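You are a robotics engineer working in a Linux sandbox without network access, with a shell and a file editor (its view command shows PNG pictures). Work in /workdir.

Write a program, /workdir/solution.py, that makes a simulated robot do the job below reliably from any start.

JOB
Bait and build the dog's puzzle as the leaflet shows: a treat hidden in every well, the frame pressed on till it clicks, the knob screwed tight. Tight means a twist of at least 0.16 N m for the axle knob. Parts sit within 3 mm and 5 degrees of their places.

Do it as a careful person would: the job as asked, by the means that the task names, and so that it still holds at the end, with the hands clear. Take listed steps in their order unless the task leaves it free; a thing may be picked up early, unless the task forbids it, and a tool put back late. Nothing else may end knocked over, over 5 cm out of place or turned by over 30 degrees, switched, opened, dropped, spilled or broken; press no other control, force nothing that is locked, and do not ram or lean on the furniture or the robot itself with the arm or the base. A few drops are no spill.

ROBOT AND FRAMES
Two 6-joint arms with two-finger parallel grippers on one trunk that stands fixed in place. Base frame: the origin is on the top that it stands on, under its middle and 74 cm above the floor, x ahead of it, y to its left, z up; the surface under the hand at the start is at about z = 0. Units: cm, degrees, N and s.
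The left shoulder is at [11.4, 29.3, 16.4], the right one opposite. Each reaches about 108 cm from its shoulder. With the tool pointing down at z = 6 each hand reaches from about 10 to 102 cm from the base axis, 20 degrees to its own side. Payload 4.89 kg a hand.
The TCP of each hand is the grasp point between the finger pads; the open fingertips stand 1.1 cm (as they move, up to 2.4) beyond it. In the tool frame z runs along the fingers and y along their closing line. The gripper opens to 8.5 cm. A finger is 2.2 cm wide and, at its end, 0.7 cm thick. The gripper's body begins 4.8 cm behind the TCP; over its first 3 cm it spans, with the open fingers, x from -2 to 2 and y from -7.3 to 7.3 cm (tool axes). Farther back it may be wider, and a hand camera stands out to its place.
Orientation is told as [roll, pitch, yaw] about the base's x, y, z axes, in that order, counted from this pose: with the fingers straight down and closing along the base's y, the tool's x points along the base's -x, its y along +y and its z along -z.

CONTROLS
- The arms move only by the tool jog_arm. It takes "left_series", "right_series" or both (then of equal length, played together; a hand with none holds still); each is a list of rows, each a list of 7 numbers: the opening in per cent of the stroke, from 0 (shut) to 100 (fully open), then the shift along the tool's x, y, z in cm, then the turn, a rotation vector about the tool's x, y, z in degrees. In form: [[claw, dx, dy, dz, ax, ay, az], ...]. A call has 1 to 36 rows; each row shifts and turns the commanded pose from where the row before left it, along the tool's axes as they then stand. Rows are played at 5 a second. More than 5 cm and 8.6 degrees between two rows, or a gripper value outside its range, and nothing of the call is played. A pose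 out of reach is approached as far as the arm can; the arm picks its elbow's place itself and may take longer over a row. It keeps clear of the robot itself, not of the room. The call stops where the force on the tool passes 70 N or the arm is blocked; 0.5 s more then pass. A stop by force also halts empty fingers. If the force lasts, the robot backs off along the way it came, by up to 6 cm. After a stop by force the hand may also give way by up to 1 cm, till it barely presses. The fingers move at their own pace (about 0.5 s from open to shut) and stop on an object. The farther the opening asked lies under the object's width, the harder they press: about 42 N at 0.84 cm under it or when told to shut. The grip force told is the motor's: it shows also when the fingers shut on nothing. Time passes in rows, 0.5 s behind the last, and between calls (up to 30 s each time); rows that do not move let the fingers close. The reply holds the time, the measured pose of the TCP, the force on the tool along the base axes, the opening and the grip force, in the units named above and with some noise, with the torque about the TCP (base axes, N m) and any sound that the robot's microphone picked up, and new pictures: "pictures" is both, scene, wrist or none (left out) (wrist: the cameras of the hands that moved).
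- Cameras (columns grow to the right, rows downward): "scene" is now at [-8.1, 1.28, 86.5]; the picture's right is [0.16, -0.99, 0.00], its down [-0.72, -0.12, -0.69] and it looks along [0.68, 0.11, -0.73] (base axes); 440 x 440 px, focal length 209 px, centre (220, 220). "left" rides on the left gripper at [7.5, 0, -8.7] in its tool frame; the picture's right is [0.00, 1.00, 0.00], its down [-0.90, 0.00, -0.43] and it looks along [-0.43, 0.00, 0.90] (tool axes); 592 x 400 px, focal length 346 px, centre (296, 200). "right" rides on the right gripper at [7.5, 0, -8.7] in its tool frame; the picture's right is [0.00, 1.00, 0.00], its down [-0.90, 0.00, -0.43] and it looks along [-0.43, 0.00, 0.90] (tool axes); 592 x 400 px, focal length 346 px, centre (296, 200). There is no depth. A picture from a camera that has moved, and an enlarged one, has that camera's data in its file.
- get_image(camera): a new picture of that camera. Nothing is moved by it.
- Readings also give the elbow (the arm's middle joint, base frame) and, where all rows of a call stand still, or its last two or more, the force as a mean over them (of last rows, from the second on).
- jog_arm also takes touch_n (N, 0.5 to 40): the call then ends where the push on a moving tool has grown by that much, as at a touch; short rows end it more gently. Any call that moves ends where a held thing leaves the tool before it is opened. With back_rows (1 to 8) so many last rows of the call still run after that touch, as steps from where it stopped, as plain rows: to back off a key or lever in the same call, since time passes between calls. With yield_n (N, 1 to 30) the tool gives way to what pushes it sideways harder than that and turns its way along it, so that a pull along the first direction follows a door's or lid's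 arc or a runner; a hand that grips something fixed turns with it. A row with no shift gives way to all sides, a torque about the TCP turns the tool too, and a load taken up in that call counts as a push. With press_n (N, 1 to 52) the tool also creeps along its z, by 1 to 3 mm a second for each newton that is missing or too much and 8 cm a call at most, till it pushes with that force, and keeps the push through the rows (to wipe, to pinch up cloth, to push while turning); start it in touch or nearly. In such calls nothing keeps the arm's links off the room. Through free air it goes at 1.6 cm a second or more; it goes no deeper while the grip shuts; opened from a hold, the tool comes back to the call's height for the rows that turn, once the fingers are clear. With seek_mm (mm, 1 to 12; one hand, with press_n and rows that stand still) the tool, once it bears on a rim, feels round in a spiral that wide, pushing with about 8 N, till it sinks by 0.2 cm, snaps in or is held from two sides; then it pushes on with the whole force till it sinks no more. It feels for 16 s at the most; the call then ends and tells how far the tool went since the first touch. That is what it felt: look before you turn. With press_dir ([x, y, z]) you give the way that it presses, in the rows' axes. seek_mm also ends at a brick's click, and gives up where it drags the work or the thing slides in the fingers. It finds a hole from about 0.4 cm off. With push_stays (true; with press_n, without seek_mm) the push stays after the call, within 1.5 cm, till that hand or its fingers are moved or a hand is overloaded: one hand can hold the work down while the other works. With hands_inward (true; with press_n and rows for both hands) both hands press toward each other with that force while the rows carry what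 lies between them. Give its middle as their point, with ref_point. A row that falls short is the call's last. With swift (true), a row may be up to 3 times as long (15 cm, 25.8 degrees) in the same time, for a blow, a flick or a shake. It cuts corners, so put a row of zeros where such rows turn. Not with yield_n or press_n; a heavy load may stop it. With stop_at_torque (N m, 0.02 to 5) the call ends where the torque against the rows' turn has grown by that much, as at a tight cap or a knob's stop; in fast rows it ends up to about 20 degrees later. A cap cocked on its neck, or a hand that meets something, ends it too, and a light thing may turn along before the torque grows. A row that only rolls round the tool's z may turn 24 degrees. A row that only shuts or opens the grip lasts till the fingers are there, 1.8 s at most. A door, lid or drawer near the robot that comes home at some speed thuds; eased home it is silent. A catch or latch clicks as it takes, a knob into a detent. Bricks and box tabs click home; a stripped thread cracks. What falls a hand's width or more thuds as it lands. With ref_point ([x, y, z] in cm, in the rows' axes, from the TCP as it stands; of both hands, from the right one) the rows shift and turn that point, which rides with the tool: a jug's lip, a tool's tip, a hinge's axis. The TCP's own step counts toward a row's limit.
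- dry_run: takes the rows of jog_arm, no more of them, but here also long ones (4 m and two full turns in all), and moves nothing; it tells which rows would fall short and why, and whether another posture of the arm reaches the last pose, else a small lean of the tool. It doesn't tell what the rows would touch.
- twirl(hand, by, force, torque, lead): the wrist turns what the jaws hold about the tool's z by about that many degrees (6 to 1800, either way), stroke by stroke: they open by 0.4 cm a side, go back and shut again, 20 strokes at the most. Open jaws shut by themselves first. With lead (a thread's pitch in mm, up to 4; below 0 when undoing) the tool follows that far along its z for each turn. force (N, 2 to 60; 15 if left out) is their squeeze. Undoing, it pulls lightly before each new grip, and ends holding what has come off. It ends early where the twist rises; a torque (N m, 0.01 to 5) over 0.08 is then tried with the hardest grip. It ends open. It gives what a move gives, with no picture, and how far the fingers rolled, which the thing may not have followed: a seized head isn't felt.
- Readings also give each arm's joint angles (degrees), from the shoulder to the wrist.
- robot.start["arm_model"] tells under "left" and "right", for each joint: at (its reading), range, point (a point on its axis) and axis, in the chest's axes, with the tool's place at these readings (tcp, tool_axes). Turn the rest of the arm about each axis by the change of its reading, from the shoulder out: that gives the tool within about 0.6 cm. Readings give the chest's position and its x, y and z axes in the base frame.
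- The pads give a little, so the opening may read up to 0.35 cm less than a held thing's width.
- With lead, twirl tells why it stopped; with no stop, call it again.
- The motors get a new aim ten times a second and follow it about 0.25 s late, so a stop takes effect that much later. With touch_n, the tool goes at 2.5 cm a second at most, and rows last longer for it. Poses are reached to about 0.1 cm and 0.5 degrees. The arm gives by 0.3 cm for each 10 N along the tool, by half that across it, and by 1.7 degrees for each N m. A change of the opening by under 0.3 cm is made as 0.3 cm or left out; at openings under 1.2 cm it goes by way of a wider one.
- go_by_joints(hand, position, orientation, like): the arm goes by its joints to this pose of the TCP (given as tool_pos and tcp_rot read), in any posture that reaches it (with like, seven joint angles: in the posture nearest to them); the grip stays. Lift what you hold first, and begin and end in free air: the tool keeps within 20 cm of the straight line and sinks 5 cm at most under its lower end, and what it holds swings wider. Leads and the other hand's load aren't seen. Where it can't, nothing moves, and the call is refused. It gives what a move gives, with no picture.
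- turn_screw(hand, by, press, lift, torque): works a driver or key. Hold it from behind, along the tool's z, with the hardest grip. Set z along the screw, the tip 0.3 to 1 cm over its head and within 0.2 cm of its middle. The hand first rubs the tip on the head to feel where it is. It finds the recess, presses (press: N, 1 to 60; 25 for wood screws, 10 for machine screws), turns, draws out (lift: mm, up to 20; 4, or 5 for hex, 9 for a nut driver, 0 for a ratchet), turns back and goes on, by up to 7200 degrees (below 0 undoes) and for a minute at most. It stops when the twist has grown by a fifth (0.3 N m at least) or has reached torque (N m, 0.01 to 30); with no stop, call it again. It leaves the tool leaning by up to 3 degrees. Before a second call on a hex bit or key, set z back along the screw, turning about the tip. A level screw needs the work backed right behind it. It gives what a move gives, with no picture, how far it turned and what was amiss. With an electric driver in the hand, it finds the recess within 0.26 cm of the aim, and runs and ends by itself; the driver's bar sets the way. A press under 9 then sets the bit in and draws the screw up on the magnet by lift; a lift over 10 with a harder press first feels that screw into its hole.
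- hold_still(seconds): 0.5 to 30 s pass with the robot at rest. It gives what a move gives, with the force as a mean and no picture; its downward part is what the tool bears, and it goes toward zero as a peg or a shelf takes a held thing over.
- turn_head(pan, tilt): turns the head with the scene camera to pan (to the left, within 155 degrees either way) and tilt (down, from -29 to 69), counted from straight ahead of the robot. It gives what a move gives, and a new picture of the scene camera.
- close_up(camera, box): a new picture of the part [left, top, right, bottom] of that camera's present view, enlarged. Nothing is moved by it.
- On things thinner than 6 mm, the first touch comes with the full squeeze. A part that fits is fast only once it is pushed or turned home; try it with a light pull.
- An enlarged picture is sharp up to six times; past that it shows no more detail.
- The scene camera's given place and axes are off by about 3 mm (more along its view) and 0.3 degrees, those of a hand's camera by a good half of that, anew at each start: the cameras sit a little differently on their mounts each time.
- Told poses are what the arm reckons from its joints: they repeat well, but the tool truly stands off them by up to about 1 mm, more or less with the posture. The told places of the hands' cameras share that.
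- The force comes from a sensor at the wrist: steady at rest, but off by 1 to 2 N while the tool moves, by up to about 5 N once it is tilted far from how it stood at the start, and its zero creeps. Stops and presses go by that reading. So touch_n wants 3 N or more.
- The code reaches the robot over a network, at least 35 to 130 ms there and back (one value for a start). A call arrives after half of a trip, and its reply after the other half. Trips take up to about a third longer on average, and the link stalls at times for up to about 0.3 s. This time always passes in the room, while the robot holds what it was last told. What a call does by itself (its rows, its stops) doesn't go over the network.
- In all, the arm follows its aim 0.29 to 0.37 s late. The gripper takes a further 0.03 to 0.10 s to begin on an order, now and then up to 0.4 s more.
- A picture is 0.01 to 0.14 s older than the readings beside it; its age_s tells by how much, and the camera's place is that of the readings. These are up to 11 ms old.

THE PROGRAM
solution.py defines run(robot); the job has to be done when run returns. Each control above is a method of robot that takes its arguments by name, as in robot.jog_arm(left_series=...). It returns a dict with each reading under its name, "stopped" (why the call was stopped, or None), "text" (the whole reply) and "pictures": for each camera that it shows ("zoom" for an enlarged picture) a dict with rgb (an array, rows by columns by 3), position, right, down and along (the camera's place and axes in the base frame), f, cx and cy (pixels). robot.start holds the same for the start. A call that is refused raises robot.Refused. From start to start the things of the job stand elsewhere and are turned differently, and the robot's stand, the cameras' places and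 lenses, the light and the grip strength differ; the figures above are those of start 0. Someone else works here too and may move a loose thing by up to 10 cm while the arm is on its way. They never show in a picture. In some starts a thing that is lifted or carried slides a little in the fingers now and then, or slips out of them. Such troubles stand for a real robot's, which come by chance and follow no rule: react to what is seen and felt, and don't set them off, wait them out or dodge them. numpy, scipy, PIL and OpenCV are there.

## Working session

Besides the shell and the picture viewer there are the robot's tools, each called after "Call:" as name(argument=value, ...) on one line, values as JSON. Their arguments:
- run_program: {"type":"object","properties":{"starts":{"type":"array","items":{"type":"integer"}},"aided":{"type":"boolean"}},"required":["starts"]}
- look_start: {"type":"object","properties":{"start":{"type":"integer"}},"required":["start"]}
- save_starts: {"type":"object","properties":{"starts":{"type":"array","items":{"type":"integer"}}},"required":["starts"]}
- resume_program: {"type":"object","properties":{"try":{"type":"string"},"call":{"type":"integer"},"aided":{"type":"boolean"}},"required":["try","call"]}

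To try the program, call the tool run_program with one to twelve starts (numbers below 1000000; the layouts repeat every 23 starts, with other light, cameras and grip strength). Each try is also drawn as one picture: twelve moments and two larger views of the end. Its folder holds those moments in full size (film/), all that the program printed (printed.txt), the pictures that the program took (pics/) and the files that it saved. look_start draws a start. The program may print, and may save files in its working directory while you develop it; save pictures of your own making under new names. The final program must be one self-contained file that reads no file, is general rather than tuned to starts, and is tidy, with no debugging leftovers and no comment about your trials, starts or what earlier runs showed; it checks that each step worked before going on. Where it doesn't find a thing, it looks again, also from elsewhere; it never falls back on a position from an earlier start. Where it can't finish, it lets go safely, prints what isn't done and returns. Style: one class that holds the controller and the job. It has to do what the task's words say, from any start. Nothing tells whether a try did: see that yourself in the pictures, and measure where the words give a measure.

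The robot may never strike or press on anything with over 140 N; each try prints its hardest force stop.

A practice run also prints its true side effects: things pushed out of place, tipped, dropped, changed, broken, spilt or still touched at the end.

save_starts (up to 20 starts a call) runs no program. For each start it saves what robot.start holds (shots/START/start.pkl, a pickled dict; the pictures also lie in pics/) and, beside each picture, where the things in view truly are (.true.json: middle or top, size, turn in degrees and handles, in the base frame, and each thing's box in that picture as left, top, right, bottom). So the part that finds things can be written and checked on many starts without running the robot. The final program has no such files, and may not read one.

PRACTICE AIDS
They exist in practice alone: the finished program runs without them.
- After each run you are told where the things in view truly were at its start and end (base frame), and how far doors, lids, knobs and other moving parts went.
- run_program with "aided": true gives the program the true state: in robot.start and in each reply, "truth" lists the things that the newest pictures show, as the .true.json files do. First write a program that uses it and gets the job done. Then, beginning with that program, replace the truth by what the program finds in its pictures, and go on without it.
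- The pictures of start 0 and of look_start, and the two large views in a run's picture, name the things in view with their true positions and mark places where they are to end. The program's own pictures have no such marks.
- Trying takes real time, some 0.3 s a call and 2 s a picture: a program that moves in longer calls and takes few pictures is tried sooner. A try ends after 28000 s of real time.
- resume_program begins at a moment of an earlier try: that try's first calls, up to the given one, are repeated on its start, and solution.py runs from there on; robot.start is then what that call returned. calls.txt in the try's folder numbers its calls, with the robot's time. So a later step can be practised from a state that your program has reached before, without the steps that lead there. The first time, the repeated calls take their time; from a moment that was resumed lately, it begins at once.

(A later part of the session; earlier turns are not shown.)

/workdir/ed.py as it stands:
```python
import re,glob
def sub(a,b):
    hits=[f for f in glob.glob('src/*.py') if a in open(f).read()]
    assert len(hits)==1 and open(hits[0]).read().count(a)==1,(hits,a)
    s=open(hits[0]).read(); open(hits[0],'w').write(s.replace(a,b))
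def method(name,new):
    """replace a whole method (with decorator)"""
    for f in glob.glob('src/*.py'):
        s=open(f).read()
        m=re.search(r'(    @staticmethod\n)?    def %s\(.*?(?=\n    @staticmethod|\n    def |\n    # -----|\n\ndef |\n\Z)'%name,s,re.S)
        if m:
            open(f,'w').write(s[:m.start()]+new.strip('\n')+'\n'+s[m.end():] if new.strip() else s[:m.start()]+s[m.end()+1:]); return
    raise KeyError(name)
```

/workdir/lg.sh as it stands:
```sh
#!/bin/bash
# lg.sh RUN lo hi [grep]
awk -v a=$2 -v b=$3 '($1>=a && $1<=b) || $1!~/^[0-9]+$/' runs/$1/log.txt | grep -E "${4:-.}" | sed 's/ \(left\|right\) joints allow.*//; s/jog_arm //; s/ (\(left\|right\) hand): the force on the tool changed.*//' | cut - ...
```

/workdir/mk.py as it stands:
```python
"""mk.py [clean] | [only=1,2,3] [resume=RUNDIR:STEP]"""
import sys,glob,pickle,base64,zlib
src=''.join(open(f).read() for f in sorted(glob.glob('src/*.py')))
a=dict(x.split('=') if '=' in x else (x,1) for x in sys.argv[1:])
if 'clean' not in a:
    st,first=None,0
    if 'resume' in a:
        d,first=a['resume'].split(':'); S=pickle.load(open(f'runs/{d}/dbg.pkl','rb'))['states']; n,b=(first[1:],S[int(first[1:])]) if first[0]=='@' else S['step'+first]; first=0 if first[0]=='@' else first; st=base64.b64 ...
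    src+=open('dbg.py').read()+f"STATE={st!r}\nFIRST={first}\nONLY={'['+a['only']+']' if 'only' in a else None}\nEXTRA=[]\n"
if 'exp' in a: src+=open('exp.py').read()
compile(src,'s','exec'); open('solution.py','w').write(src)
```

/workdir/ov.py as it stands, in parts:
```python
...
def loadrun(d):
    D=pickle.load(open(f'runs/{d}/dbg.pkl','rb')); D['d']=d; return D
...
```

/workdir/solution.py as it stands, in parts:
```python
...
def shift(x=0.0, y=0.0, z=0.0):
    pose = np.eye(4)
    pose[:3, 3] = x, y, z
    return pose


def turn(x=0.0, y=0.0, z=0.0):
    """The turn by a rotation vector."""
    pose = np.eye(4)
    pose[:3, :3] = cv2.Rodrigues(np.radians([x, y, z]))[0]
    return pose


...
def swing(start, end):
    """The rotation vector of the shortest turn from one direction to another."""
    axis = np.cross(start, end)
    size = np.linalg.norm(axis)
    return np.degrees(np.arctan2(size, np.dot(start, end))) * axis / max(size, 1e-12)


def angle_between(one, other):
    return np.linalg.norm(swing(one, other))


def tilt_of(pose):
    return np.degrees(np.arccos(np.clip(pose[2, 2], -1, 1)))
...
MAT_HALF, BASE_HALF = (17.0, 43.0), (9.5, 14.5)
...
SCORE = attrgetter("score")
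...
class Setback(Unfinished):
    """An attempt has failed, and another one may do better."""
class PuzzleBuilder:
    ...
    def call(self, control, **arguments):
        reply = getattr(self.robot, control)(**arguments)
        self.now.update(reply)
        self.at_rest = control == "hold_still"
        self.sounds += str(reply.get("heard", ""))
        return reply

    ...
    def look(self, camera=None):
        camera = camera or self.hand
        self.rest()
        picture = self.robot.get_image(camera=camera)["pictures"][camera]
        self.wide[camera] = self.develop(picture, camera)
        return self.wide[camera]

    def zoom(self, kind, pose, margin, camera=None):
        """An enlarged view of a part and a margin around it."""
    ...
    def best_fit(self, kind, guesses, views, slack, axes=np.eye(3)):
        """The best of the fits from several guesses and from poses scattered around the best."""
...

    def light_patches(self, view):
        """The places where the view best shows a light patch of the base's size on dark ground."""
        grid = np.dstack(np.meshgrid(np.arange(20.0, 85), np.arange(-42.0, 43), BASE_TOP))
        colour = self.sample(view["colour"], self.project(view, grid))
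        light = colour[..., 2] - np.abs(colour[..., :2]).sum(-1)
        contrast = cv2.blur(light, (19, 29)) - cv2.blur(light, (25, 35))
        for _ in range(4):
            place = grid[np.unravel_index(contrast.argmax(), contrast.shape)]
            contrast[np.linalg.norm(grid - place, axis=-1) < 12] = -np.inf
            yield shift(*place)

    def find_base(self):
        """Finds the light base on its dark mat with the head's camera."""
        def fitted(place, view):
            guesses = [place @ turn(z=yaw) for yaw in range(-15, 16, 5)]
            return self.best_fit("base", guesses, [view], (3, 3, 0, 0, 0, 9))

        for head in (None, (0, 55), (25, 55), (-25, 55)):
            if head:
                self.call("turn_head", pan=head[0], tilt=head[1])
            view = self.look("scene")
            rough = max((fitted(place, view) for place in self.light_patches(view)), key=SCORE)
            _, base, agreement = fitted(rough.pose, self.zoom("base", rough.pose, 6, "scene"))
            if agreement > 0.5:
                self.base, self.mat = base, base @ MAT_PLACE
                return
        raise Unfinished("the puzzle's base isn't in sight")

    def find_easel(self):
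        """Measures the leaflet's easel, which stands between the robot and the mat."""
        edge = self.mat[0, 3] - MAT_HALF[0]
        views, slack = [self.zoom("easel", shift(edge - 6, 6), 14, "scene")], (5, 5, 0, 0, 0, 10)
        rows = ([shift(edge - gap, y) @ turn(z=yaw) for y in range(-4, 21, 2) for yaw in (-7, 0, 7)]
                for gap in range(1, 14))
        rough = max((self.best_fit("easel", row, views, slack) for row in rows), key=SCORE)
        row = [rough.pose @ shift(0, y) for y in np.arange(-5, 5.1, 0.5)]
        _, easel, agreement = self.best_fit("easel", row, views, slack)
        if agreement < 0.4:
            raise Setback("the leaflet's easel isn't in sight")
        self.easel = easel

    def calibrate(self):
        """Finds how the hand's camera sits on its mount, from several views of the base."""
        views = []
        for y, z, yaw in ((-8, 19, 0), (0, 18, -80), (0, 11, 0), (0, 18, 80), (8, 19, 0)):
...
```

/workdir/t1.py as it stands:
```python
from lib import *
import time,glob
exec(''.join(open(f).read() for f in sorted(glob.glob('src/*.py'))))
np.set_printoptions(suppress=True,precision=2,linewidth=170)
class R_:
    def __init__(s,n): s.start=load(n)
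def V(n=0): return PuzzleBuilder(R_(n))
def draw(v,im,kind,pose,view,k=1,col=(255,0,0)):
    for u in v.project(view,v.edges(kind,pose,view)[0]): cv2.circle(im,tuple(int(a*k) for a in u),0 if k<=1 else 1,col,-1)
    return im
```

Call:
run_program(starts=[312,313,314,315,316,317], aided=true)

```text
start 312: the program ran to its end; ended at 2489 s after 1770 calls; force stops 0; side effects: none; picture: runs/030_start312/film.png
truly, at the start (base frame, cm): swivel cup middle [43.8, -30.5, 2.0], turned 90.0 degrees; swivel cup middle [32.7, -18.6, 1.6], turned -77.0 degrees; swivel lid middle [46.4, -14.7, 1.5], turned -84.0 degrees; spacer ring middle [47.9, -20.8, 1.4], turned 149.0 degrees; lock pin middle [55.5, -15.5, 5.1], turned 90.0 degrees; puzzle slider middle [49.1, 35.6, 2.4], turned -102.0 degrees; puzzle slider middle [50.0, 42.8, 2.4], turned -57.0 degrees; hiding cone middle [40.0, 27.6, 3.3], turned -14.0 degrees; hiding cone middle [41.6, 35.5, 3.3], turned 155.0 degrees; hiding cone middle [33.7, 47.3, 2.8], turned -4.0 degrees; round dog treat middle [69.9, 50.5, 1.6], turned -100.0 degrees; round dog treat middle [57.5, 34.0, 1.6], turned 90.0 degrees; round dog treat middle [57.2, 40.0, 1.6], turned 90.0 degrees; round dog treat middle [63.8, 34.3, 1.6], turned 90.0 degrees; round dog treat middle [46.6, 49.3, 1.6], turned -97.0 degrees; round dog treat middle [34.6, 39.3, 0.6], turned -111.0 degrees
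truly, at the end (base frame, cm): swivel cup middle [48.5, -0.9, 4.2], turned 90.0 degrees; swivel cup middle [48.5, -0.8, 6.2], turned 90.0 degrees; swivel lid middle [48.5, -0.8, 7.7], turned 91.0 degrees; spacer ring middle [44.7, -0.9, 8.6], turned 175.0 degrees; lock pin middle [48.2, -0.9, 6.3], turned -64.0 degrees; puzzle slider middle [44.9, 8.0, 4.6], turned -90.0 degrees; puzzle slider middle [54.9, 8.0, 4.6], turned -90.0 degrees; hiding cone middle [55.8, 16.2, 4.8], turned -26.0 degrees; hiding cone middle [50.0, 18.9, 4.8], turned 125.0 degrees; hiding cone middle [44.2, 16.3, 4.8], turned -19.0 degrees; round dog treat middle [51.4, -0.9, 6.4], turned -142.0 degrees; axle knob middle [44.7, -0.9, 10.2], turned 16.0 degrees; slider frame middle [49.9, 8.1, 4.4], turned 90.0 degrees; dog puzzle leaflet middle [20.3, 12.2, 13.3], turned 88.0 degrees; dog puzzle base middle [49.9, 8.1, 5.7], turned 90.0 degrees

start 313: the program ran to its end; ended at 2524 s after 1856 calls; force stops 0; side effects: none; picture: runs/030_start313/film.png
truly, at the start (base frame, cm): swivel cup middle [49.2, -36.1, 1.8], turned -172.0 degrees; swivel cup middle [43.8, -22.5, 2.0], turned 90.0 degrees; swivel lid middle [43.8, -14.5, 1.5], turned 90.0 degrees; lock pin middle [55.5, -15.5, 5.1], turned 90.0 degrees; puzzle slider middle [49.5, 32.0, 2.4], turned 90.0 degrees; puzzle slider middle [49.5, 41.5, 2.4], turned 90.0 degrees; hiding cone middle [41.0, 29.0, 3.3], turned 90.0 degrees; hiding cone middle [42.7, 39.1, 3.3], turned -176.0 degrees; hiding cone middle [41.0, 45.4, 3.3], turned 90.0 degrees; round dog treat middle [57.8, 28.0, 1.6], turned 90.0 degrees; round dog treat middle [57.5, 34.0, 1.6], turned 90.0 degrees; round dog treat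 middle [34.7, 34.2, 1.3], turned 93.0 degrees; round dog treat middle [49.4, 49.2, 1.6], turned -138.0 degrees; round dog treat middle [65.7, 28.4, 1.6], turned -115.0 degrees; round dog treat middle [63.8, 34.3, 1.6], turned 90.0 degrees; round dog treat middle [35.4, 49.0, 1.3], turned 142.0 degrees
truly, at the end (base frame, cm): swivel cup middle [48.5, -1.0, 4.2], turned 90.0 degrees; swivel cup middle [48.5, -1.0, 6.2], turned 90.0 degrees; swivel lid middle [48.4, -1.0, 7.7], turned 90.0 degrees; spacer ring middle [44.7, -1.0, 8.6], turned 156.0 degrees; lock pin middle [48.1, -1.0, 6.3], turned 118.0 degrees; puzzle slider middle [44.9, 8.0, 4.6], turned 90.0 degrees; puzzle slider middle [54.8, 8.0, 4.6], turned 90.0 degrees; hiding cone middle [55.7, 16.2, 4.8], turned 89.0 degrees; hiding cone middle [49.9, 18.8, 4.8], turned 154.0 degrees; hiding cone middle [44.2, 16.2, 4.8], turned 41.0 degrees; round dog treat middle [51.4, -0.9, 6.4], turned 118.0 degrees; axle knob middle [44.6, -1.0, 10.2], turned 161.0 degrees; slider frame middle [49.9, 8.0, 4.4], turned 90.0 degrees; dog puzzle leaflet middle [22.2, 14.7, 13.3], turned 88.0 degrees; dog puzzle base middle [49.9, 8.0, 5.7], turned 90.0 degrees

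start 314: the program ran to its end; ended at 3051 s after 2196 calls; force stops 0; side effects: none; picture: runs/030_start314/film.png
truly, at the start (base frame, cm): swivel cup middle [40.2, -32.5, 2.0], turned 159.0 degrees; swivel cup middle [43.8, -22.5, 2.0], turned 90.0 degrees; swivel lid middle [43.8, -14.5, 1.5], turned 90.0 degrees; spacer ring middle [55.5, -23.0, 1.4], turned 90.0 degrees; lock pin middle [55.5, -15.5, 5.1], turned 90.0 degrees; puzzle slider middle [49.5, 32.0, 2.4], turned 90.0 degrees; puzzle slider middle [47.1, 43.2, 2.4], turned -1.0 degrees; hiding cone middle [36.5, 14.8, 3.3], turned -6.0 degrees; hiding cone middle [41.0, 37.2, 3.3], turned 90.0 degrees; hiding cone middle [41.0, 45.4, 3.3], turned 90.0 degrees; round dog treat middle [63.5, 51.7, 1.2], turned -171.0 degrees; round dog treat middle [57.5, 34.0, 1.6], turned 90.0 degrees; round dog treat middle [57.2, 40.0, 1.6], turned 90.0 degrees; round dog treat middle [34.9, 37.4, 1.1], turned -166.0 degrees; round dog treat middle [70.8, 28.4, 1.1], turned -88.0 degrees; round dog treat middle [69.7, 49.3, 1.6], turned -51.0 degrees
truly, at the end (base frame, cm): swivel cup middle [48.5, -0.9, 4.2], turned 90.0 degrees; swivel cup middle [48.5, -0.8, 6.2], turned 91.0 degrees; swivel lid middle [48.5, -0.8, 7.7], turned 92.0 degrees; spacer ring middle [44.7, -1.0, 8.6], turned 91.0 degrees; lock pin middle [48.2, -0.9, 6.3], turned -56.0 degrees; puzzle slider middle [44.9, 8.1, 4.6], turned 90.0 degrees; puzzle slider middle [54.8, 8.0, 4.6], turned -91.0 degrees; hiding cone middle [44.2, 16.2, 4.8], turned -114.0 degrees; hiding cone middle [55.6, 16.2, 4.8], turned 60.0 degrees; hiding cone middle [49.9, 18.8, 4.8], turned 44.0 degrees; axle knob middle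 [44.6, -0.9, 10.2], turned -138.0 degrees; slider frame middle [49.9, 8.0, 4.4], turned 90.0 degrees; dog puzzle leaflet middle [20.5, 8.9, 13.3], turned 88.0 degrees; dog puzzle base middle [49.9, 8.0, 5.7], turned 90.0 degrees

start 315: the program ran to its end; ended at 2415 s after 1665 calls; force stops 0; side effects: none; picture: runs/030_start315/film.png
truly, at the start (base frame, cm): swivel cup middle [44.5, -27.4, 2.0], turned -15.0 degrees; swivel cup middle [43.8, -17.5, 2.0], turned 90.0 degrees; swivel lid middle [43.8, -9.5, 1.5], turned 90.0 degrees; spacer ring middle [54.2, -31.6, 0.4], turned -35.0 degrees; lock pin middle [55.5, -10.5, 5.1], turned 90.0 degrees; puzzle slider middle [49.5, 37.0, 2.4], turned 90.0 degrees; puzzle slider middle [49.5, 46.5, 2.4], turned 90.0 degrees; hiding cone middle [33.1, 40.9, 2.3], turned 33.0 degrees; hiding cone middle [40.6, 41.1, 3.3], turned -6.0 degrees; hiding cone middle [41.0, 50.4, 3.3], turned 90.0 degrees; round dog treat middle [68.0, 33.4, 1.6], turned -81.0 degrees; round dog treat middle [57.5, 39.0, 1.6], turned 90.0 degrees; round dog treat middle [46.2, 52.7, 1.6], turned -171.0 degrees; round dog treat middle [50.1, 31.2, 1.6], turned 10.0 degrees; round dog treat middle [63.8, 39.3, 1.6], turned 90.0 degrees; round dog treat middle [64.4, 45.3, 1.6], turned 90.0 degrees
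truly, at the end (base frame, cm): swivel cup middle [48.4, 4.0, 4.2], turned 89.0 degrees; swivel cup middle [48.4, 4.0, 6.2], turned 89.0 degrees; swivel lid middle [48.5, 4.0, 7.7], turned 89.0 degrees; spacer ring middle [44.7, 4.0, 8.6], turned -41.0 degrees; lock pin middle [48.1, 4.0, 6.3], turned -176.0 degrees; puzzle slider middle [45.0, 13.0, 4.6], turned 90.0 degrees; puzzle slider middle [54.9, 12.9, 4.6], turned 90.0 degrees; hiding cone middle [50.0, 23.7, 4.8], turned 3.0 degrees; hiding cone middle [55.7, 21.1, 4.8], turned -35.0 degrees; hiding cone middle [44.2, 21.1, 4.8], turned 44.0 degrees; round dog treat middle [51.4, 3.9, 6.4], turned 121.0 degrees; axle knob middle [44.6, 4.0, 10.2], turned 9.0 degrees; slider frame middle [49.9, 12.9, 4.4], turned 90.0 degrees; dog puzzle leaflet middle [18.4, 12.1, 13.3], turned 89.0 degrees; dog puzzle base middle [49.9, 12.9, 5.7], turned 90.0 degrees; baiting board middle [53.0, 13.0, 1.6], turned 90.0 degrees

start 316: the program ran to its end; ended at 2973 s after 2063 calls; force stops 0; side effects: none; picture: runs/030_start316/film.png
truly, at the start (base frame, cm): swivel cup middle [39.2, -46.2, 1.8], turned -152.0 degrees; swivel cup middle [45.8, -34.4, 2.0], turned 72.0 degrees; swivel lid middle [43.8, -24.5, 1.5], turned 90.0 degrees; spacer ring middle [55.5, -33.0, 1.4], turned 90.0 degrees; lock pin middle [55.5, -25.5, 5.1], turned 90.0 degrees; puzzle slider middle [49.5, 22.0, 2.4], turned 90.0 degrees; puzzle slider middle [49.5, 31.5, 2.4], turned 90.0 degrees; hiding cone middle [41.0, 19.0, 3.3], turned 90.0 degrees; hiding cone middle [41.0, 27.2, 3.3], turned 90.0 degrees; hiding cone middle [37.9, 36.4, 3.3], turned -176.0 degrees; round dog treat middle [57.8,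 18.0, 1.6], turned 90.0 degrees; round dog treat middle [35.4, 23.8, 1.2], turned 99.0 degrees; round dog treat middle [49.2, 39.1, 1.6], turned -45.0 degrees; round dog treat middle [57.8, 36.0, 1.6], turned 90.0 degrees; round dog treat middle [61.3, 41.7, 1.2], turned 77.0 degrees; round dog treat middle [63.8, 24.3, 1.6], turned 90.0 degrees
truly, at the end (base frame, cm): swivel cup middle [48.4, -11.0, 4.2], turned 90.0 degrees; swivel cup middle [48.4, -10.9, 6.2], turned 91.0 degrees; swivel lid middle [48.4, -10.9, 7.7], turned 92.0 degrees; spacer ring middle [44.6, -11.0, 8.6], turned 97.0 degrees; lock pin middle [48.1, -10.9, 6.3], turned 169.0 degrees; puzzle slider middle [44.9, -2.0, 4.6], turned 90.0 degrees; puzzle slider middle [54.9, -2.1, 4.6], turned 90.0 degrees; hiding cone middle [55.8, 6.2, 4.8], turned 72.0 degrees; hiding cone middle [50.0, 8.8, 4.8], turned 59.0 degrees; hiding cone middle [44.2, 6.3, 4.8], turned 138.0 degrees; round dog treat middle [51.3, -10.7, 6.4], turned -48.0 degrees; axle knob middle [44.6, -11.0, 10.2], turned 116.0 degrees; slider frame middle [49.9, -2.0, 4.4], turned -91.0 degrees; dog puzzle leaflet middle [17.9, 2.2, 13.3], turned 82.0 degrees

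start 317: the program ran to its end; ended at 2535 s after 1815 calls; force stops 0; side effects: none; picture: runs/030_start317/film.png
truly, at the start (base frame, cm): swivel cup middle [39.7, -47.2, 1.5], turned -93.0 degrees; swivel cup middle [43.8, -32.5, 2.0], turned 90.0 degrees; swivel lid middle [43.8, -24.5, 1.5], turned 90.0 degrees; spacer ring middle [55.5, -33.0, 1.4], turned 90.0 degrees; lock pin middle [55.5, -25.5, 5.1], turned 90.0 degrees; puzzle slider middle [51.0, 23.1, 2.4], turned 88.0 degrees; puzzle slider middle [49.7, 38.3, 2.4], turned -136.0 degrees; hiding cone middle [38.2, 18.5, 3.3], turned -38.0 degrees; hiding cone middle [41.0, 27.2, 3.3], turned 90.0 degrees; hiding cone middle [41.5, 38.3, 3.3], turned 43.0 degrees; round dog treat middle [57.8, 18.0, 1.6], turned 90.0 degrees; round dog treat middle [57.5, 24.0, 1.6], turned 90.0 degrees; round dog treat middle [57.2, 30.0, 1.6], turned 90.0 degrees; round dog treat middle [51.5, 28.6, 1.6], turned -128.0 degrees; round dog treat middle [53.4, 17.5, 1.6], turned 105.0 degrees; round dog treat middle [35.1, 25.0, 1.1], turned 34.0 degrees
truly, at the end (base frame, cm): swivel cup middle [48.2, -11.1, 4.2], turned 89.0 degrees; swivel cup middle [48.3, -11.1, 6.2], turned 88.0 degrees; swivel lid middle [48.3, -11.2, 7.7], turned 87.0 degrees; spacer ring middle [44.5, -11.0, 8.6], turned 103.0 degrees; lock pin middle [48.0, -11.1, 6.3], turned 49.0 degrees; puzzle slider middle [44.7, -2.0, 4.6], turned 89.0 degrees; puzzle slider middle [54.7, -2.1, 4.6], turned -91.0 degrees; hiding cone middle [55.6, 6.1, 4.8], turned -54.0 degrees; hiding cone middle [49.9, 8.7, 4.8], turned 60.0 degrees; hiding cone middle [44.1, 6.2, 4.8], turned -2.0 degrees; round dog treat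 middle [51.3, -11.1, 6.4], turned 45.0 degrees; axle knob middle [44.4, -11.0, 10.2], turned 15.0 degrees; slider frame middle [49.8, -2.0, 4.4], turned -91.0 degrees; dog puzzle leaflet middle [21.4, 2.7, 13.3], turned 88.0 degrees
```

```bash
cd /workdir && cat tr.py; for s in 312 313 314 315 316 317; do echo "== $s $(grep -o '=== STEP [-0-9]*' runs/030_start$s/log.txt | uniq -c | awk '$1>2{printf "step%s:%s ",$4,$1}')"; grep "STEP !! Set" runs/030_start$s/log.txt | grep -v slipped | sed "s/.*Setback(.//; s/.)$//" | sort | uniq -c | tr -s ' ' | tr '\n' ';'; echo; done; W=150 ./lg.sh 030_start314 0 9999 "sits\(treat|inspect\(treat|STEP !!.*treat|pick\(treat"
```

```text
"""tr.py RUN name lo hi: truth history"""
from ov import *
D=loadrun(sys.argv[1]); last=None
for n,r in D['replies'].items():
    if int(sys.argv[3])<=n<=int(sys.argv[4]):
        t=[(t['centre'],t['yaw'],t['tilt']) for t in r[2].get('truth') or [] if sys.argv[2] in t['name']]
        if t and t!=last: print(n,r[0],t); last=t
== 312 step8:3 step16:5 
 1 the cone is askew in the fingers; 1 the frame isn't where it was; 3 there is no room to take the lid;
== 313 step12:3 step16:5 step17:3 step18:3 
 1 the knob is askew in the fingers; 1 the orange cup is askew in the fingers; 1 the ring is askew in the fingers; 2 the treat is askew in the fingers; 3 there is no room to take the lid;
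== 314 step11:4 step14:4 step18:11 step19:3 
 1 something is in the way of the knob; 3 the cone is askew in the fingers; 7 the knob is askew in the fingers; 1 the pin is askew in the fingers; 1 the treat is askew in the fingers;
== 315 step19:4 
 1 the pin is askew in the fingers; 1 the treat isn't where it was; 1 there is no room to take the pin;
== 316 step14:12 step18:4 
 2 the knob is askew in the fingers; 1 the treat is askew in the fingers; 3 the yellow cup is askew in the fingers; 7 there is no room to take the yellow cup;
== 317 step12:3 step18:3 step19:4 
 1 the knob is askew in the fingers; 1 the orange cup is askew in the fingers; 1 the treat is askew in the fingers; 2 there is no room to take the pin;
  91  141.4 pick(treat) -> None in hand <0.01 0.01 -2.63 y-0.2 t0.3> w2.48 g8.0
  93  143.7  STEP !! TEST DROP treat f=0.62 <56.41 23.02 6.68 y0.1 t0.1>
  95  146.0 STEP !! Setback('the treat has slipped from the fingers')
 103  152.6  inspect(treat <5.80 8.20 -1.40 y0.0 t0.0> 0) -> (treat <55.62 16.40 1.83 y-1.1 t0.0> 0.00) 
 109  156.2  inspect(treat <5.80 8.20 -1.40 y0.0 t0.0> 7) -> (treat <55.98 16.47 1.79 y2.3 t0.0> 0.00) 
 109  156.2 sits(treat <5.80 8.20 -1.40 y0.0 t0.0>) -> False 
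 141  199.7 pick(treat) -> None in hand <0.01 -0.00 -2.74 y59.7 t0.3> w2.53 g2.6
 161  220.3  inspect(treat <5.80 8.20 -1.40 y0.0 t0.0> 0) -> (treat <55.68 16.18 1.81 y0.2 t0.0> 0.93) 
 161  220.3 sits(treat <5.80 8.20 -1.40 y0.0 t0.0>) -> True 
 167  224.1  inspect(treat <0.00 10.80 -1.40 y0.0 t0.0> 0) -> (treat <49.81 18.71 1.84 y0.5 t0.0> 0.00) 
 173  227.8  inspect(treat <0.00 10.80 -1.40 y0.0 t0.0> 7) -> (treat <50.17 19.08 1.83 y5.1 t0.0> 0.00) 
 173  227.8 sits(treat <0.00 10.80 -1.40 y0.0 t0.0>) -> False 
 194  260.9 pick(treat) -> None in hand <-0.06 0.00 -2.71 y-179.6 t0.5> w2.53 g2.1
 214  281.6  inspect(treat <0.00 10.80 -1.40 y0.0 t0.0> 0) -> (treat <49.94 18.83 1.84 y0.3 t0.0> 0.94) 
 214  281.6 sits(treat <0.00 10.80 -1.40 y0.0 t0.0>) -> True 
 220  285.7  inspect(treat <-5.80 8.20 -1.40 y0.0 t0.0> 0) -> (treat <43.96 16.15 1.81 y5.5 t0.0> 0.00) 
 226  289.6  inspect(treat <-5.80 8.20 -1.40 y0.0 t0.0> 7) -> (treat <43.71 16.40 1.80 y14.7 t0.0> 0.00) 
 226  289.6 sits(treat <-5.80 8.20 -1.40 y0.0 t0.0>) -> False 
 261  328.4 pick(treat) -> None in hand <0.86 -0.03 -2.75 y-0.4 t30.0> w2.53 g2.2
 261  328.4 STEP !! Setback('the treat is askew in the fingers')
 274  342.7  inspect(treat <-5.80 8.20 -1.40 y0.0 t0.0> 0) -> (treat <43.96 16.16 1.80 y2.8 t0.0> 0.00) 
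 280  346.4  inspect(treat <-5.80 8.20 -1.40 y0.0 t0.0> 7) -> (treat <43.75 16.42 1.81 y4.0 t0.0> 0.00) 
 280  346.4 sits(treat <-5.80 8.20 -1.40 y0.0 t0.0>) -> False 
 301  377.2 pick(treat) -> None in hand <0.06 -0.05 -2.67 y-0.3 t0.1> w2.53 g1.5
 321  397.1  inspect(treat <-5.80 8.20 -1.40 y0.0 t0.0> 0) -> (treat <44.08 16.21 1.80 y-0.5 t0.0> 0.91) 
 321  397.1 sits(treat <-5.80 8.20 -1.40 y0.0 t0.0>) -> True 
 327  400.9  inspect(treat <-5.00 0.00 -1.40 y0.0 t0.0> 0) -> (treat <45.34 8.28 1.79 y0.3 t0.0> 0.00) 
 333  404.5  inspect(treat <-5.00 0.00 -1.40 y0.0 t0.0> 7) -> (treat <44.75 8.04 1.82 y7.6 t0.0> 0.00) 
 333  404.5 sits(treat <-5.00 0.00 -1.40 y0.0 t0.0>) -> False 
 356  439.2 pick(treat) -> None in hand <-0.01 0.01 -2.71 y-14.8 t0.2> w2.53 g2.3
 376  460.5  inspect(treat <-5.00 0.00 -1.40 y0.0 t0.0> 0) -> (treat <44.95 8.04 1.80 y-1.7 t0.0> 0.86) 
 376  460.5 sits(treat <-5.00 0.00 -1.40 y0.0 t0.0>) -> True 
 382  464.4  inspect(treat <5.00 0.00 -1.40 y0.0 t0.0> 0) -> (treat <54.71 7.97 1.82 y-2.6 t0.0> 0.00) 
 388  468.2  inspect(treat <5.00 0.00 -1.40 y0.0 t0.0> 7) -> (treat <54.74 8.03 1.83 y-2.5 t0.0> 0.00) 
 388  468.2 sits(treat <5.00 0.00 -1.40 y0.0 t0.0>) -> False 
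 411  503.6 pick(treat) -> None in hand <-0.00 0.02 -2.66 y-15.0 t0.3> w2.53 g2.4
 427  519.5  inspect(treat <5.00 0.00 -1.40 y0.0 t0.0> 0) -> (treat <54.95 8.05 1.81 y0.4 t0.0> 0.87) 
 427  519.5 sits(treat <5.00 0.00 -1.40 y0.0 t0.0>) -> True 
 433  523.5  inspect(treat <1.60 -9.00 -1.40 y0.0 t0.0> 0) -> (treat <51.93 -0.72 1.80 y2.3 t0.0> 0.00) 
 439  527.2  inspect(treat <1.60 -9.00 -1.40 y0.0 t0.0> 7) -> (treat <51.42 -0.78 1.82 y2.5 t0.0> 0.00) 
 439  527.2 sits(treat <1.60 -9.00 -1.40 y0.0 t0.0>) -> False 
 464  565.6 pick(treat) -> None in hand <0.01 0.05 -2.61 y-15.1 t0.5> w2.53 g2.4
 485  587.7  inspect(treat <1.60 -9.00 -1.40 y0.0 t0.0> 0) -> (treat <51.49 -0.93 1.81 y-1.4 t0.0> 0.82) 
 485  587.7 sits(treat <1.60 -9.00 -1.40 y0.0 t0.0>) -> True 
1130 1401.6  inspect(treat <1.60 -9.00 0.60 y0.0 t0.0> 0) -> (treat <51.91 -1.17 3.86 y1.8 t0.0> 0.00) 
1136 1405.5  inspect(treat <1.60 -9.00 0.60 y0.0 t0.0> 7) -> (treat <51.86 -0.64 3.87 y-4.1 t0.0> 0.00) 
1136 1405.5 sits(treat <1.60 -9.00 0.60 y0.0 t0.0>) -> False 
1162 1450.1 pick(treat) -> None in hand <-0.04 -0.01 -2.75 y179.8 t0.5> w2.48 g2.5
1183 1474.1  inspect(treat <1.60 -9.00 0.60 y0.0 t0.0> 0) -> (treat <51.53 -0.95 3.83 y1.3 t0.0> 0.85) 
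1183 1474.1 sits(treat <1.60 -9.00 0.60 y0.0 t0.0>) -> True 
1383 1722.5  inspect(treat <1.60 -9.00 2.60 y0.0 t0.0> 0) -> (treat <51.54 -0.51 5.86 y7.0 t0.1> 0.00) 
1389 1726.4  inspect(treat <1.60 -9.00 2.60 y0.0 t0.0> 7) -> (treat <51.84 -0.62 5.85 y-11.3 t0.1> 0.00) 
1389 1726.4 sits(treat <1.60 -9.00 2.60 y0.0 t0.0>) -> False 
1411 1762.8 pick(treat) -> None in hand <-0.00 -0.03 -2.71 y-14.9 t0.3> w2.53 g2.3
1431 1784.5  inspect(treat <1.60 -9.00 2.60 y0.0 t0.0> 0) -> (treat <51.50 -0.87 5.85 y-1.0 t0.1> 0.79) 
1431 1784.5 sits(treat <1.60 -9.00 2.60 y0.0 t0.0>) -> True 
```

View /workdir/runs/030_start314/film.png

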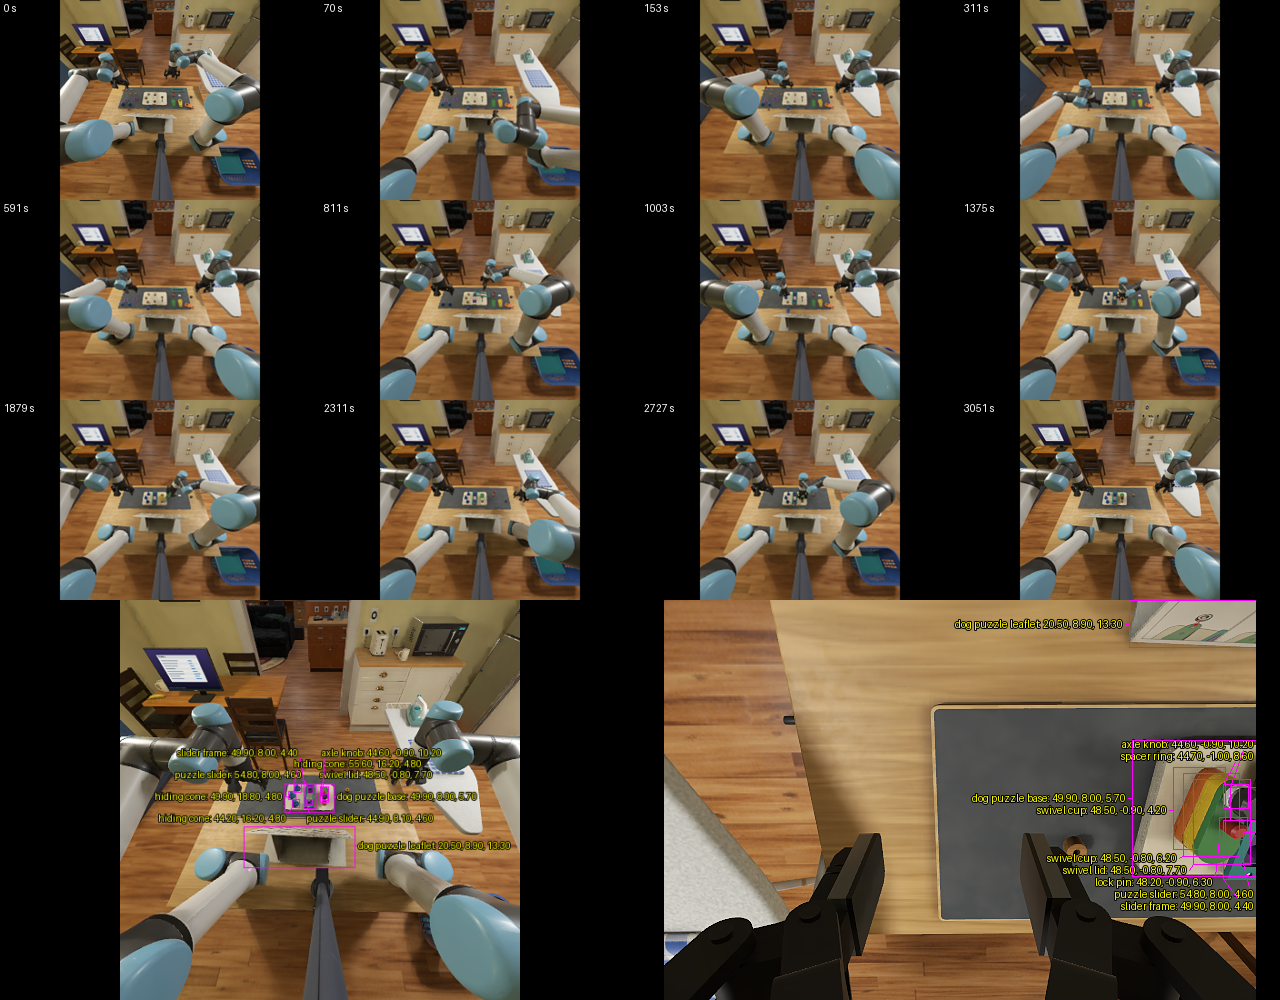

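```bash
cd /workdir && W=165 ./lg.sh 030_start314 1600 2100 "locate\(knob|pick\(knob|free_place" | sed 's/(\([a-z ]*\)) -> (\1 /(\1 /' | head -40; python3 tr.py 030_start314 knob 1600 2100 | grep -E "get_image|close_up" | awk '{k=$NF; if(k!=l)print; l=k}' | head -30;  W=150 ./lg.sh 030_start316 0 9999 "locate\(yellow|pick\(yellow|push" | sed 's/(\([a-z ]*\)) -> (\1 /(\1 /'
```

```text
1652 2048.3 locate(knob <53.67 -37.46 -0.00 y22.1 t0.0> 0.76) 
1661 2060.1 pick(knob) -> None in hand <-0.02 0.02 -2.81 y89.7 t0.3> w3.13 g41.5
1687 2086.7 locate(knob <52.44 -38.18 1.67 y45.7 t95.2> 0.57)  cpu16.1
1696 2112.2 pick(knob) -> None in hand <1.51 -0.03 -2.07 y134.8 t69.8> w3.15 g42.7
1697 2112.2  free_place() -> <53.76 -29.72 3.70 y15.3 t55.0> 
1713 2133.0 locate(knob <52.84 -29.98 3.25 y-166.2 t0.2> 0.74)  cpu14.7
1723 2158.9 pick(knob) -> None in hand <0.36 -0.01 -1.04 y179.9 t45.3> w3.13 g49.8
1724 2158.9  free_place() -> <53.61 -29.95 3.45 y0.4 t55.0> 
1740 2178.6 locate(knob <52.59 -30.00 2.48 y-0.4 t88.7> 0.71)  cpu13.3
1749 2201.4 pick(knob) -> None in hand <1.46 0.02 -2.04 y0.2 t70.0> w2.6 g3.6
1750 2201.4  free_place() -> <53.79 -29.97 3.65 y-0.1 t55.0> 
1774 2222.0 locate(knob <49.37 -29.36 3.19 y-168.3 t0.3> 0.77)  cpu16.4
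1784 2249.9 pick(knob) -> None in hand <0.33 -0.03 -0.98 y-90.3 t45.1> w3.13 g50.1
1785 2249.9  free_place() -> <49.58 -29.94 3.39 y-0.8 t55.0> 
1801 2270.3 locate(knob <46.30 -29.88 2.30 y-2.4 t78.3> 0.61)  cpu11.9
1810 2292.4 pick(knob) -> None in hand <-1.37 0.02 -2.41 y0.1 t49.9> w3.15 g42.5
1811 2292.4  free_place() -> <46.46 -29.99 3.91 y-0.1 t40.0> 
1827 2310.6 locate(knob <46.74 -29.92 3.18 y135.4 t0.6> 0.74)  cpu12.0
1861 2363.7 locate(knob <46.44 -29.76 3.23 y139.7 t0.3> 0.70)  cpu15.5
1889 2404.4 locate(knob <46.47 -29.77 3.18 y139.8 t0.5> 0.73)  cpu13.5
1899 2431.4 pick(knob) -> None in hand <0.37 0.05 -1.03 y0.1 t44.8> w3.15 g49.7
1900 2431.4  free_place() -> <47.59 -30.01 3.46 y0.3 t55.0> 
1916 2452.8 locate(knob <46.65 -29.96 2.49 y0.3 t88.6> 0.73)  cpu13.2
1925 2476.5 pick(knob) -> None in hand <1.47 -0.10 -2.07 y-0.1 t70.3> w3.13 g41.6
1926 2476.5  free_place() -> <47.82 -29.88 3.68 y0.1 t55.0> 
1942 2495.1 locate(knob <46.94 -29.86 1.01 y-0.1 t0.0> 0.67)  cpu13.8
1951 2518.5 pick(knob) -> None in hand <0.01 -0.01 -2.73 y-0.4 t0.3> w3.13 g42.2
2099 2904.0  free_place() -> <45.53 -15.96 3.88 y60.5 t4.7> 
1042 1280.1 locate(yellow cup <45.43 -34.24 1.04 y-18.2 t0.0> 0.85) 
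1051 1291.1 pick(yellow cup) -> None in hand <1.03 0.01 -2.66 y0.1 t0.5> w4.06 g42.2
1098 1335.2 locate(yellow cup <47.68 -18.72 3.82 y-172.9 t43.6> 0.84)  cpu21.1
1103 1362.9  push(<53.85 -15.09 5.81 y45.0 t0.0> <52.95 -18.47 5.81 y45.0 t0.0>) -> None 
1126 1379.4 locate(yellow cup <46.50 -18.58 3.01 y173.3 t0.4> 0.77)  cpu16.3
1131 1407.2  push(<40.08 -18.19 4.07 y-0.0 t0.0> <43.11 -19.94 4.07 y-0.0 t0.0>) -> None 
1154 1424.3 locate(yellow cup <48.94 -18.68 3.08 y173.9 t0.5> 0.74)  cpu19.6
1159 1454.8  push(<42.50 -18.33 4.18 y-0.0 t0.0> <45.54 -20.08 4.18 y-0.0 t0.0>) -> None 
1182 1471.6 locate(yellow cup <51.30 -18.76 2.99 y176.8 t1.5> 0.74)  cpu15.7
1187 1498.6  push(<44.86 -18.65 4.07 y-0.0 t0.0> <47.89 -20.40 4.07 y-0.0 t0.0>) -> None 
1210 1515.6 locate(yellow cup <53.76 -18.94 3.04 y-179.6 t1.5> 0.77)  cpu42.2
1215 1555.2  push(<47.33 -18.90 4.19 y-0.0 t0.0> <50.36 -20.65 4.19 y-0.0 t0.0>) -> None 
1248 1609.4 locate(yellow cup <56.44 -19.11 3.07 y-170.7 t0.6> 0.80)  cpu62.9
1253 1637.4  push(<50.15 -18.85 4.18 y-15.0 t0.0> <52.63 -21.32 4.18 y-15.0 t0.0>) -> None 
1276 1654.7 locate(yellow cup <58.61 -19.52 3.02 y-155.8 t0.2> 0.85)  cpu19.7
1285 1684.5 pick(yellow cup) -> None in hand <-3.89 0.04 -1.51 y-179.8 t15.0> w4.8 g41.9
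1325 1751.2 locate(yellow cup <64.89 -18.59 2.99 y-120.6 t0.2> 0.84)  cpu60.1
1335 1782.0 pick(yellow cup) -> None in hand <-2.29 0.04 0.81 y-179.8 t30.0> w4.8 g43.3
1376 1854.5 locate(yellow cup <57.50 -19.20 3.02 y-0.6 t89.2> 0.83)  cpu60.1
1381 1881.3  push(<50.92 -18.11 4.83 y-0.0 t0.0> <53.95 -19.86 4.83 y-0.0 t0.0>) -> None 
1414 1918.0 locate(yellow cup <59.77 -17.52 3.04 y19.0 t90.5> 0.80)  cpu28.9
1427 1944.4 pick(yellow cup) -> None in hand <-0.27 1.07 -2.48 y59.8 t89.7> w1.99 g45.0
1467 2011.9 locate(yellow cup <67.64 -24.57 1.06 y48.6 t0.0> 0.81)  cpu66.0
1476 2042.0 pick(yellow cup) -> None in hand <0.97 -0.04 -2.58 y-0.0 t0.3> w4.06 g43.2
```

```bash
cd /workdir && cat > t44.py <<'EOF'
from ov import *
for s in range(312,318):
    D=loadrun(f'030_start{s}'); R=D['replies']
    tw=[n for n,r in R.items() if r[0]=='twirl']; n0=tw[-1]
    print(s,len(tw),[l for l in R[n0][2]['text'].split('\n') if 'twist' in l or 'rolled' in l or 'torque' in l and 'right' in l])
    last=None
    for n,r in R.items():
        if n>=n0:
            t=[(t['centre'],t['yaw']) for t in r[2].get('truth') or [] if 'knob' in t['name']]
            if t and t!=last: print('  ',n-n0,r[0],t); last=t
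EOF
python3 t44.py
```

```text
312 5 ['right_wrist_torque: [-0.03, 0.06, -0.01]', 'fingers rolled: 405.0', 'stopped: the twist at the wrist rose to the torque asked for']
   0 twirl [([44.7, -0.9, 10.2], 16.0)]
313 5 ['right_wrist_torque: [0.08, -0.05, 0.02]', 'fingers rolled: 341.0', 'stopped: the twist at the wrist rose to the torque asked for']
   0 twirl [([44.6, -1.0, 10.2], 161.0)]
314 5 ['right_wrist_torque: [0.05, 0.02, -0.01]', 'fingers rolled: 407.0', 'stopped: the twist at the wrist rose to the torque asked for']
   0 twirl [([44.6, -0.9, 10.2], -138.0)]
315 5 ['right_wrist_torque: [0.05, -0.05, -0.01]', 'fingers rolled: 408.0', 'stopped: the twist at the wrist rose to the torque asked for']
   0 twirl [([44.6, 4.0, 10.2], 9.0)]
316 5 ['right_wrist_torque: [-0.02, 0.08, 0.01]', 'fingers rolled: 351.0', 'stopped: the twist at the wrist rose to the torque asked for']
   0 twirl [([44.6, -11.0, 10.2], 116.0)]
317 5 ['right_wrist_torque: [-0.12, 0.05, 0.02]', 'fingers rolled: 351.0', 'stopped: the twist at the wrist rose to the torque asked for']
   0 twirl [([44.4, -11.0, 10.2], 15.0)]
```

```bash
cd /workdir && cat > e10.py <<'EOF'
from ed import *
sub('''    def light_patches(self, view):''','''    def head_views(self):
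        """Views of the head's camera: as the head stands, and then turned in several ways."""
        yield self.look("scene")
        for pan in (0, 25, -25):
            self.call("turn_head", pan=pan, tilt=55)
            yield self.look("scene")

    def light_patches(self, view):''')
sub('''        for head in (None, (0, 55), (25, 55), (-25, 55)):
            if head:
                self.call("turn_head", pan=head[0], tilt=head[1])
            view = self.look("scene")
''','''        for view in self.head_views():
''')
method('find_easel','''
    def find_easel(self):
        """Measures the leaflet's easel, which stands between the robot and the mat."""
        edge, slack = self.mat[0, 3] - MAT_HALF[0], (5, 5, 0, 0, 0, 10)
        rows = [[shift(edge - gap, y) @ turn(z=yaw) for y in range(-4, 21, 2) for yaw in (-7, 0, 7)]
                for gap in range(1, 14)]
        for _ in self.head_views():
            views = [self.zoom("easel", shift(edge - 6, 6), 14, "scene")]
            rough = max((self.best_fit("easel", row, views, slack) for row in rows), key=SCORE)
            along = [rough.pose @ shift(0, y) for y in np.arange(-5, 5.1, 0.5)]
            _, easel, agreement = self.best_fit("easel", along, views, slack)
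            if agreement > 0.4:
                self.easel = easel
                return
        raise Setback("the leaflet's easel isn't in sight")
''')
EOF
python3 e10.py; python3 mk.py clean
cat > lint.py <<'EOF'
import ast,re
s=open('solution.py').read(); T=ast.parse(s)
print('lines',s.count('\n'),'long',[i+1 for i,l in enumerate(s.split('\n')) if len(l)>100 or l!=l.rstrip()])
loads={n.id for n in ast.walk(T) if isinstance(n,ast.Name) and isinstance(n.ctx,ast.Load)}
attrs={n.attr for n in ast.walk(T) if isinstance(n,ast.Attribute) and isinstance(n.ctx,ast.Load)}
for n in ast.walk(T):
    if isinstance(n,(ast.FunctionDef,ast.ClassDef)) and n.name not in loads|attrs: print('unused def',n.name)
    if isinstance(n,ast.alias) and (n.asname or n.name) not in loads: print('unused import',n.name)
    if isinstance(n,ast.Name) and isinstance(n.ctx,ast.Store) and n.id not in loads and n.id!='_': print('unused name',n.id)
    if isinstance(n,ast.Attribute) and isinstance(n.ctx,ast.Store) and n.attr not in attrs: print('unused attr',n.attr)
    if isinstance(n,ast.FunctionDef):
        l={m.id for m in ast.walk(n) if isinstance(m,ast.Name) and isinstance(m.ctx,ast.Load)}
        for v in {m.id for m in ast.walk(n) if isinstance(m,ast.Name) and isinstance(m.ctx,ast.Store)}|{a.arg for a in n.args.args}:
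            if v not in l and v!='_': print('unused local',n.name,v)
print([l for l in s.split('\n') if re.search(r'truth|open\(|pickle|print\(|trial|debug|\brun \d|start \d',l)])
EOF
python3 lint.py; rm -rf src_031; cp -r src src_031; md5sum solution.py; df -h . | tail -1
```

```text
lines 1634 long []
unused def angle_between
unused def __init__
['                print(f"Stopped: {reason}. Not done: {left}.")']
5821d2f8bff367e97dc34ad993213c91  solution.py
/dev/vda        252G  5.6G   76G   7% /
```

```bash
cd /workdir && python3 - <<'EOF'
from ed import *
sub('''def angle_between(one, other):
    return np.linalg.norm(swing(one, other))


''','')
EOF
python3 mk.py clean; python3 lint.py; rm -rf src_031; cp -r src src_031; md5sum solution.py
```

```text
lines 1630 long []
unused def __init__
['                print(f"Stopped: {reason}. Not done: {left}.")']
4e645395eccc5d25919662161b7e31e9  solution.py
```

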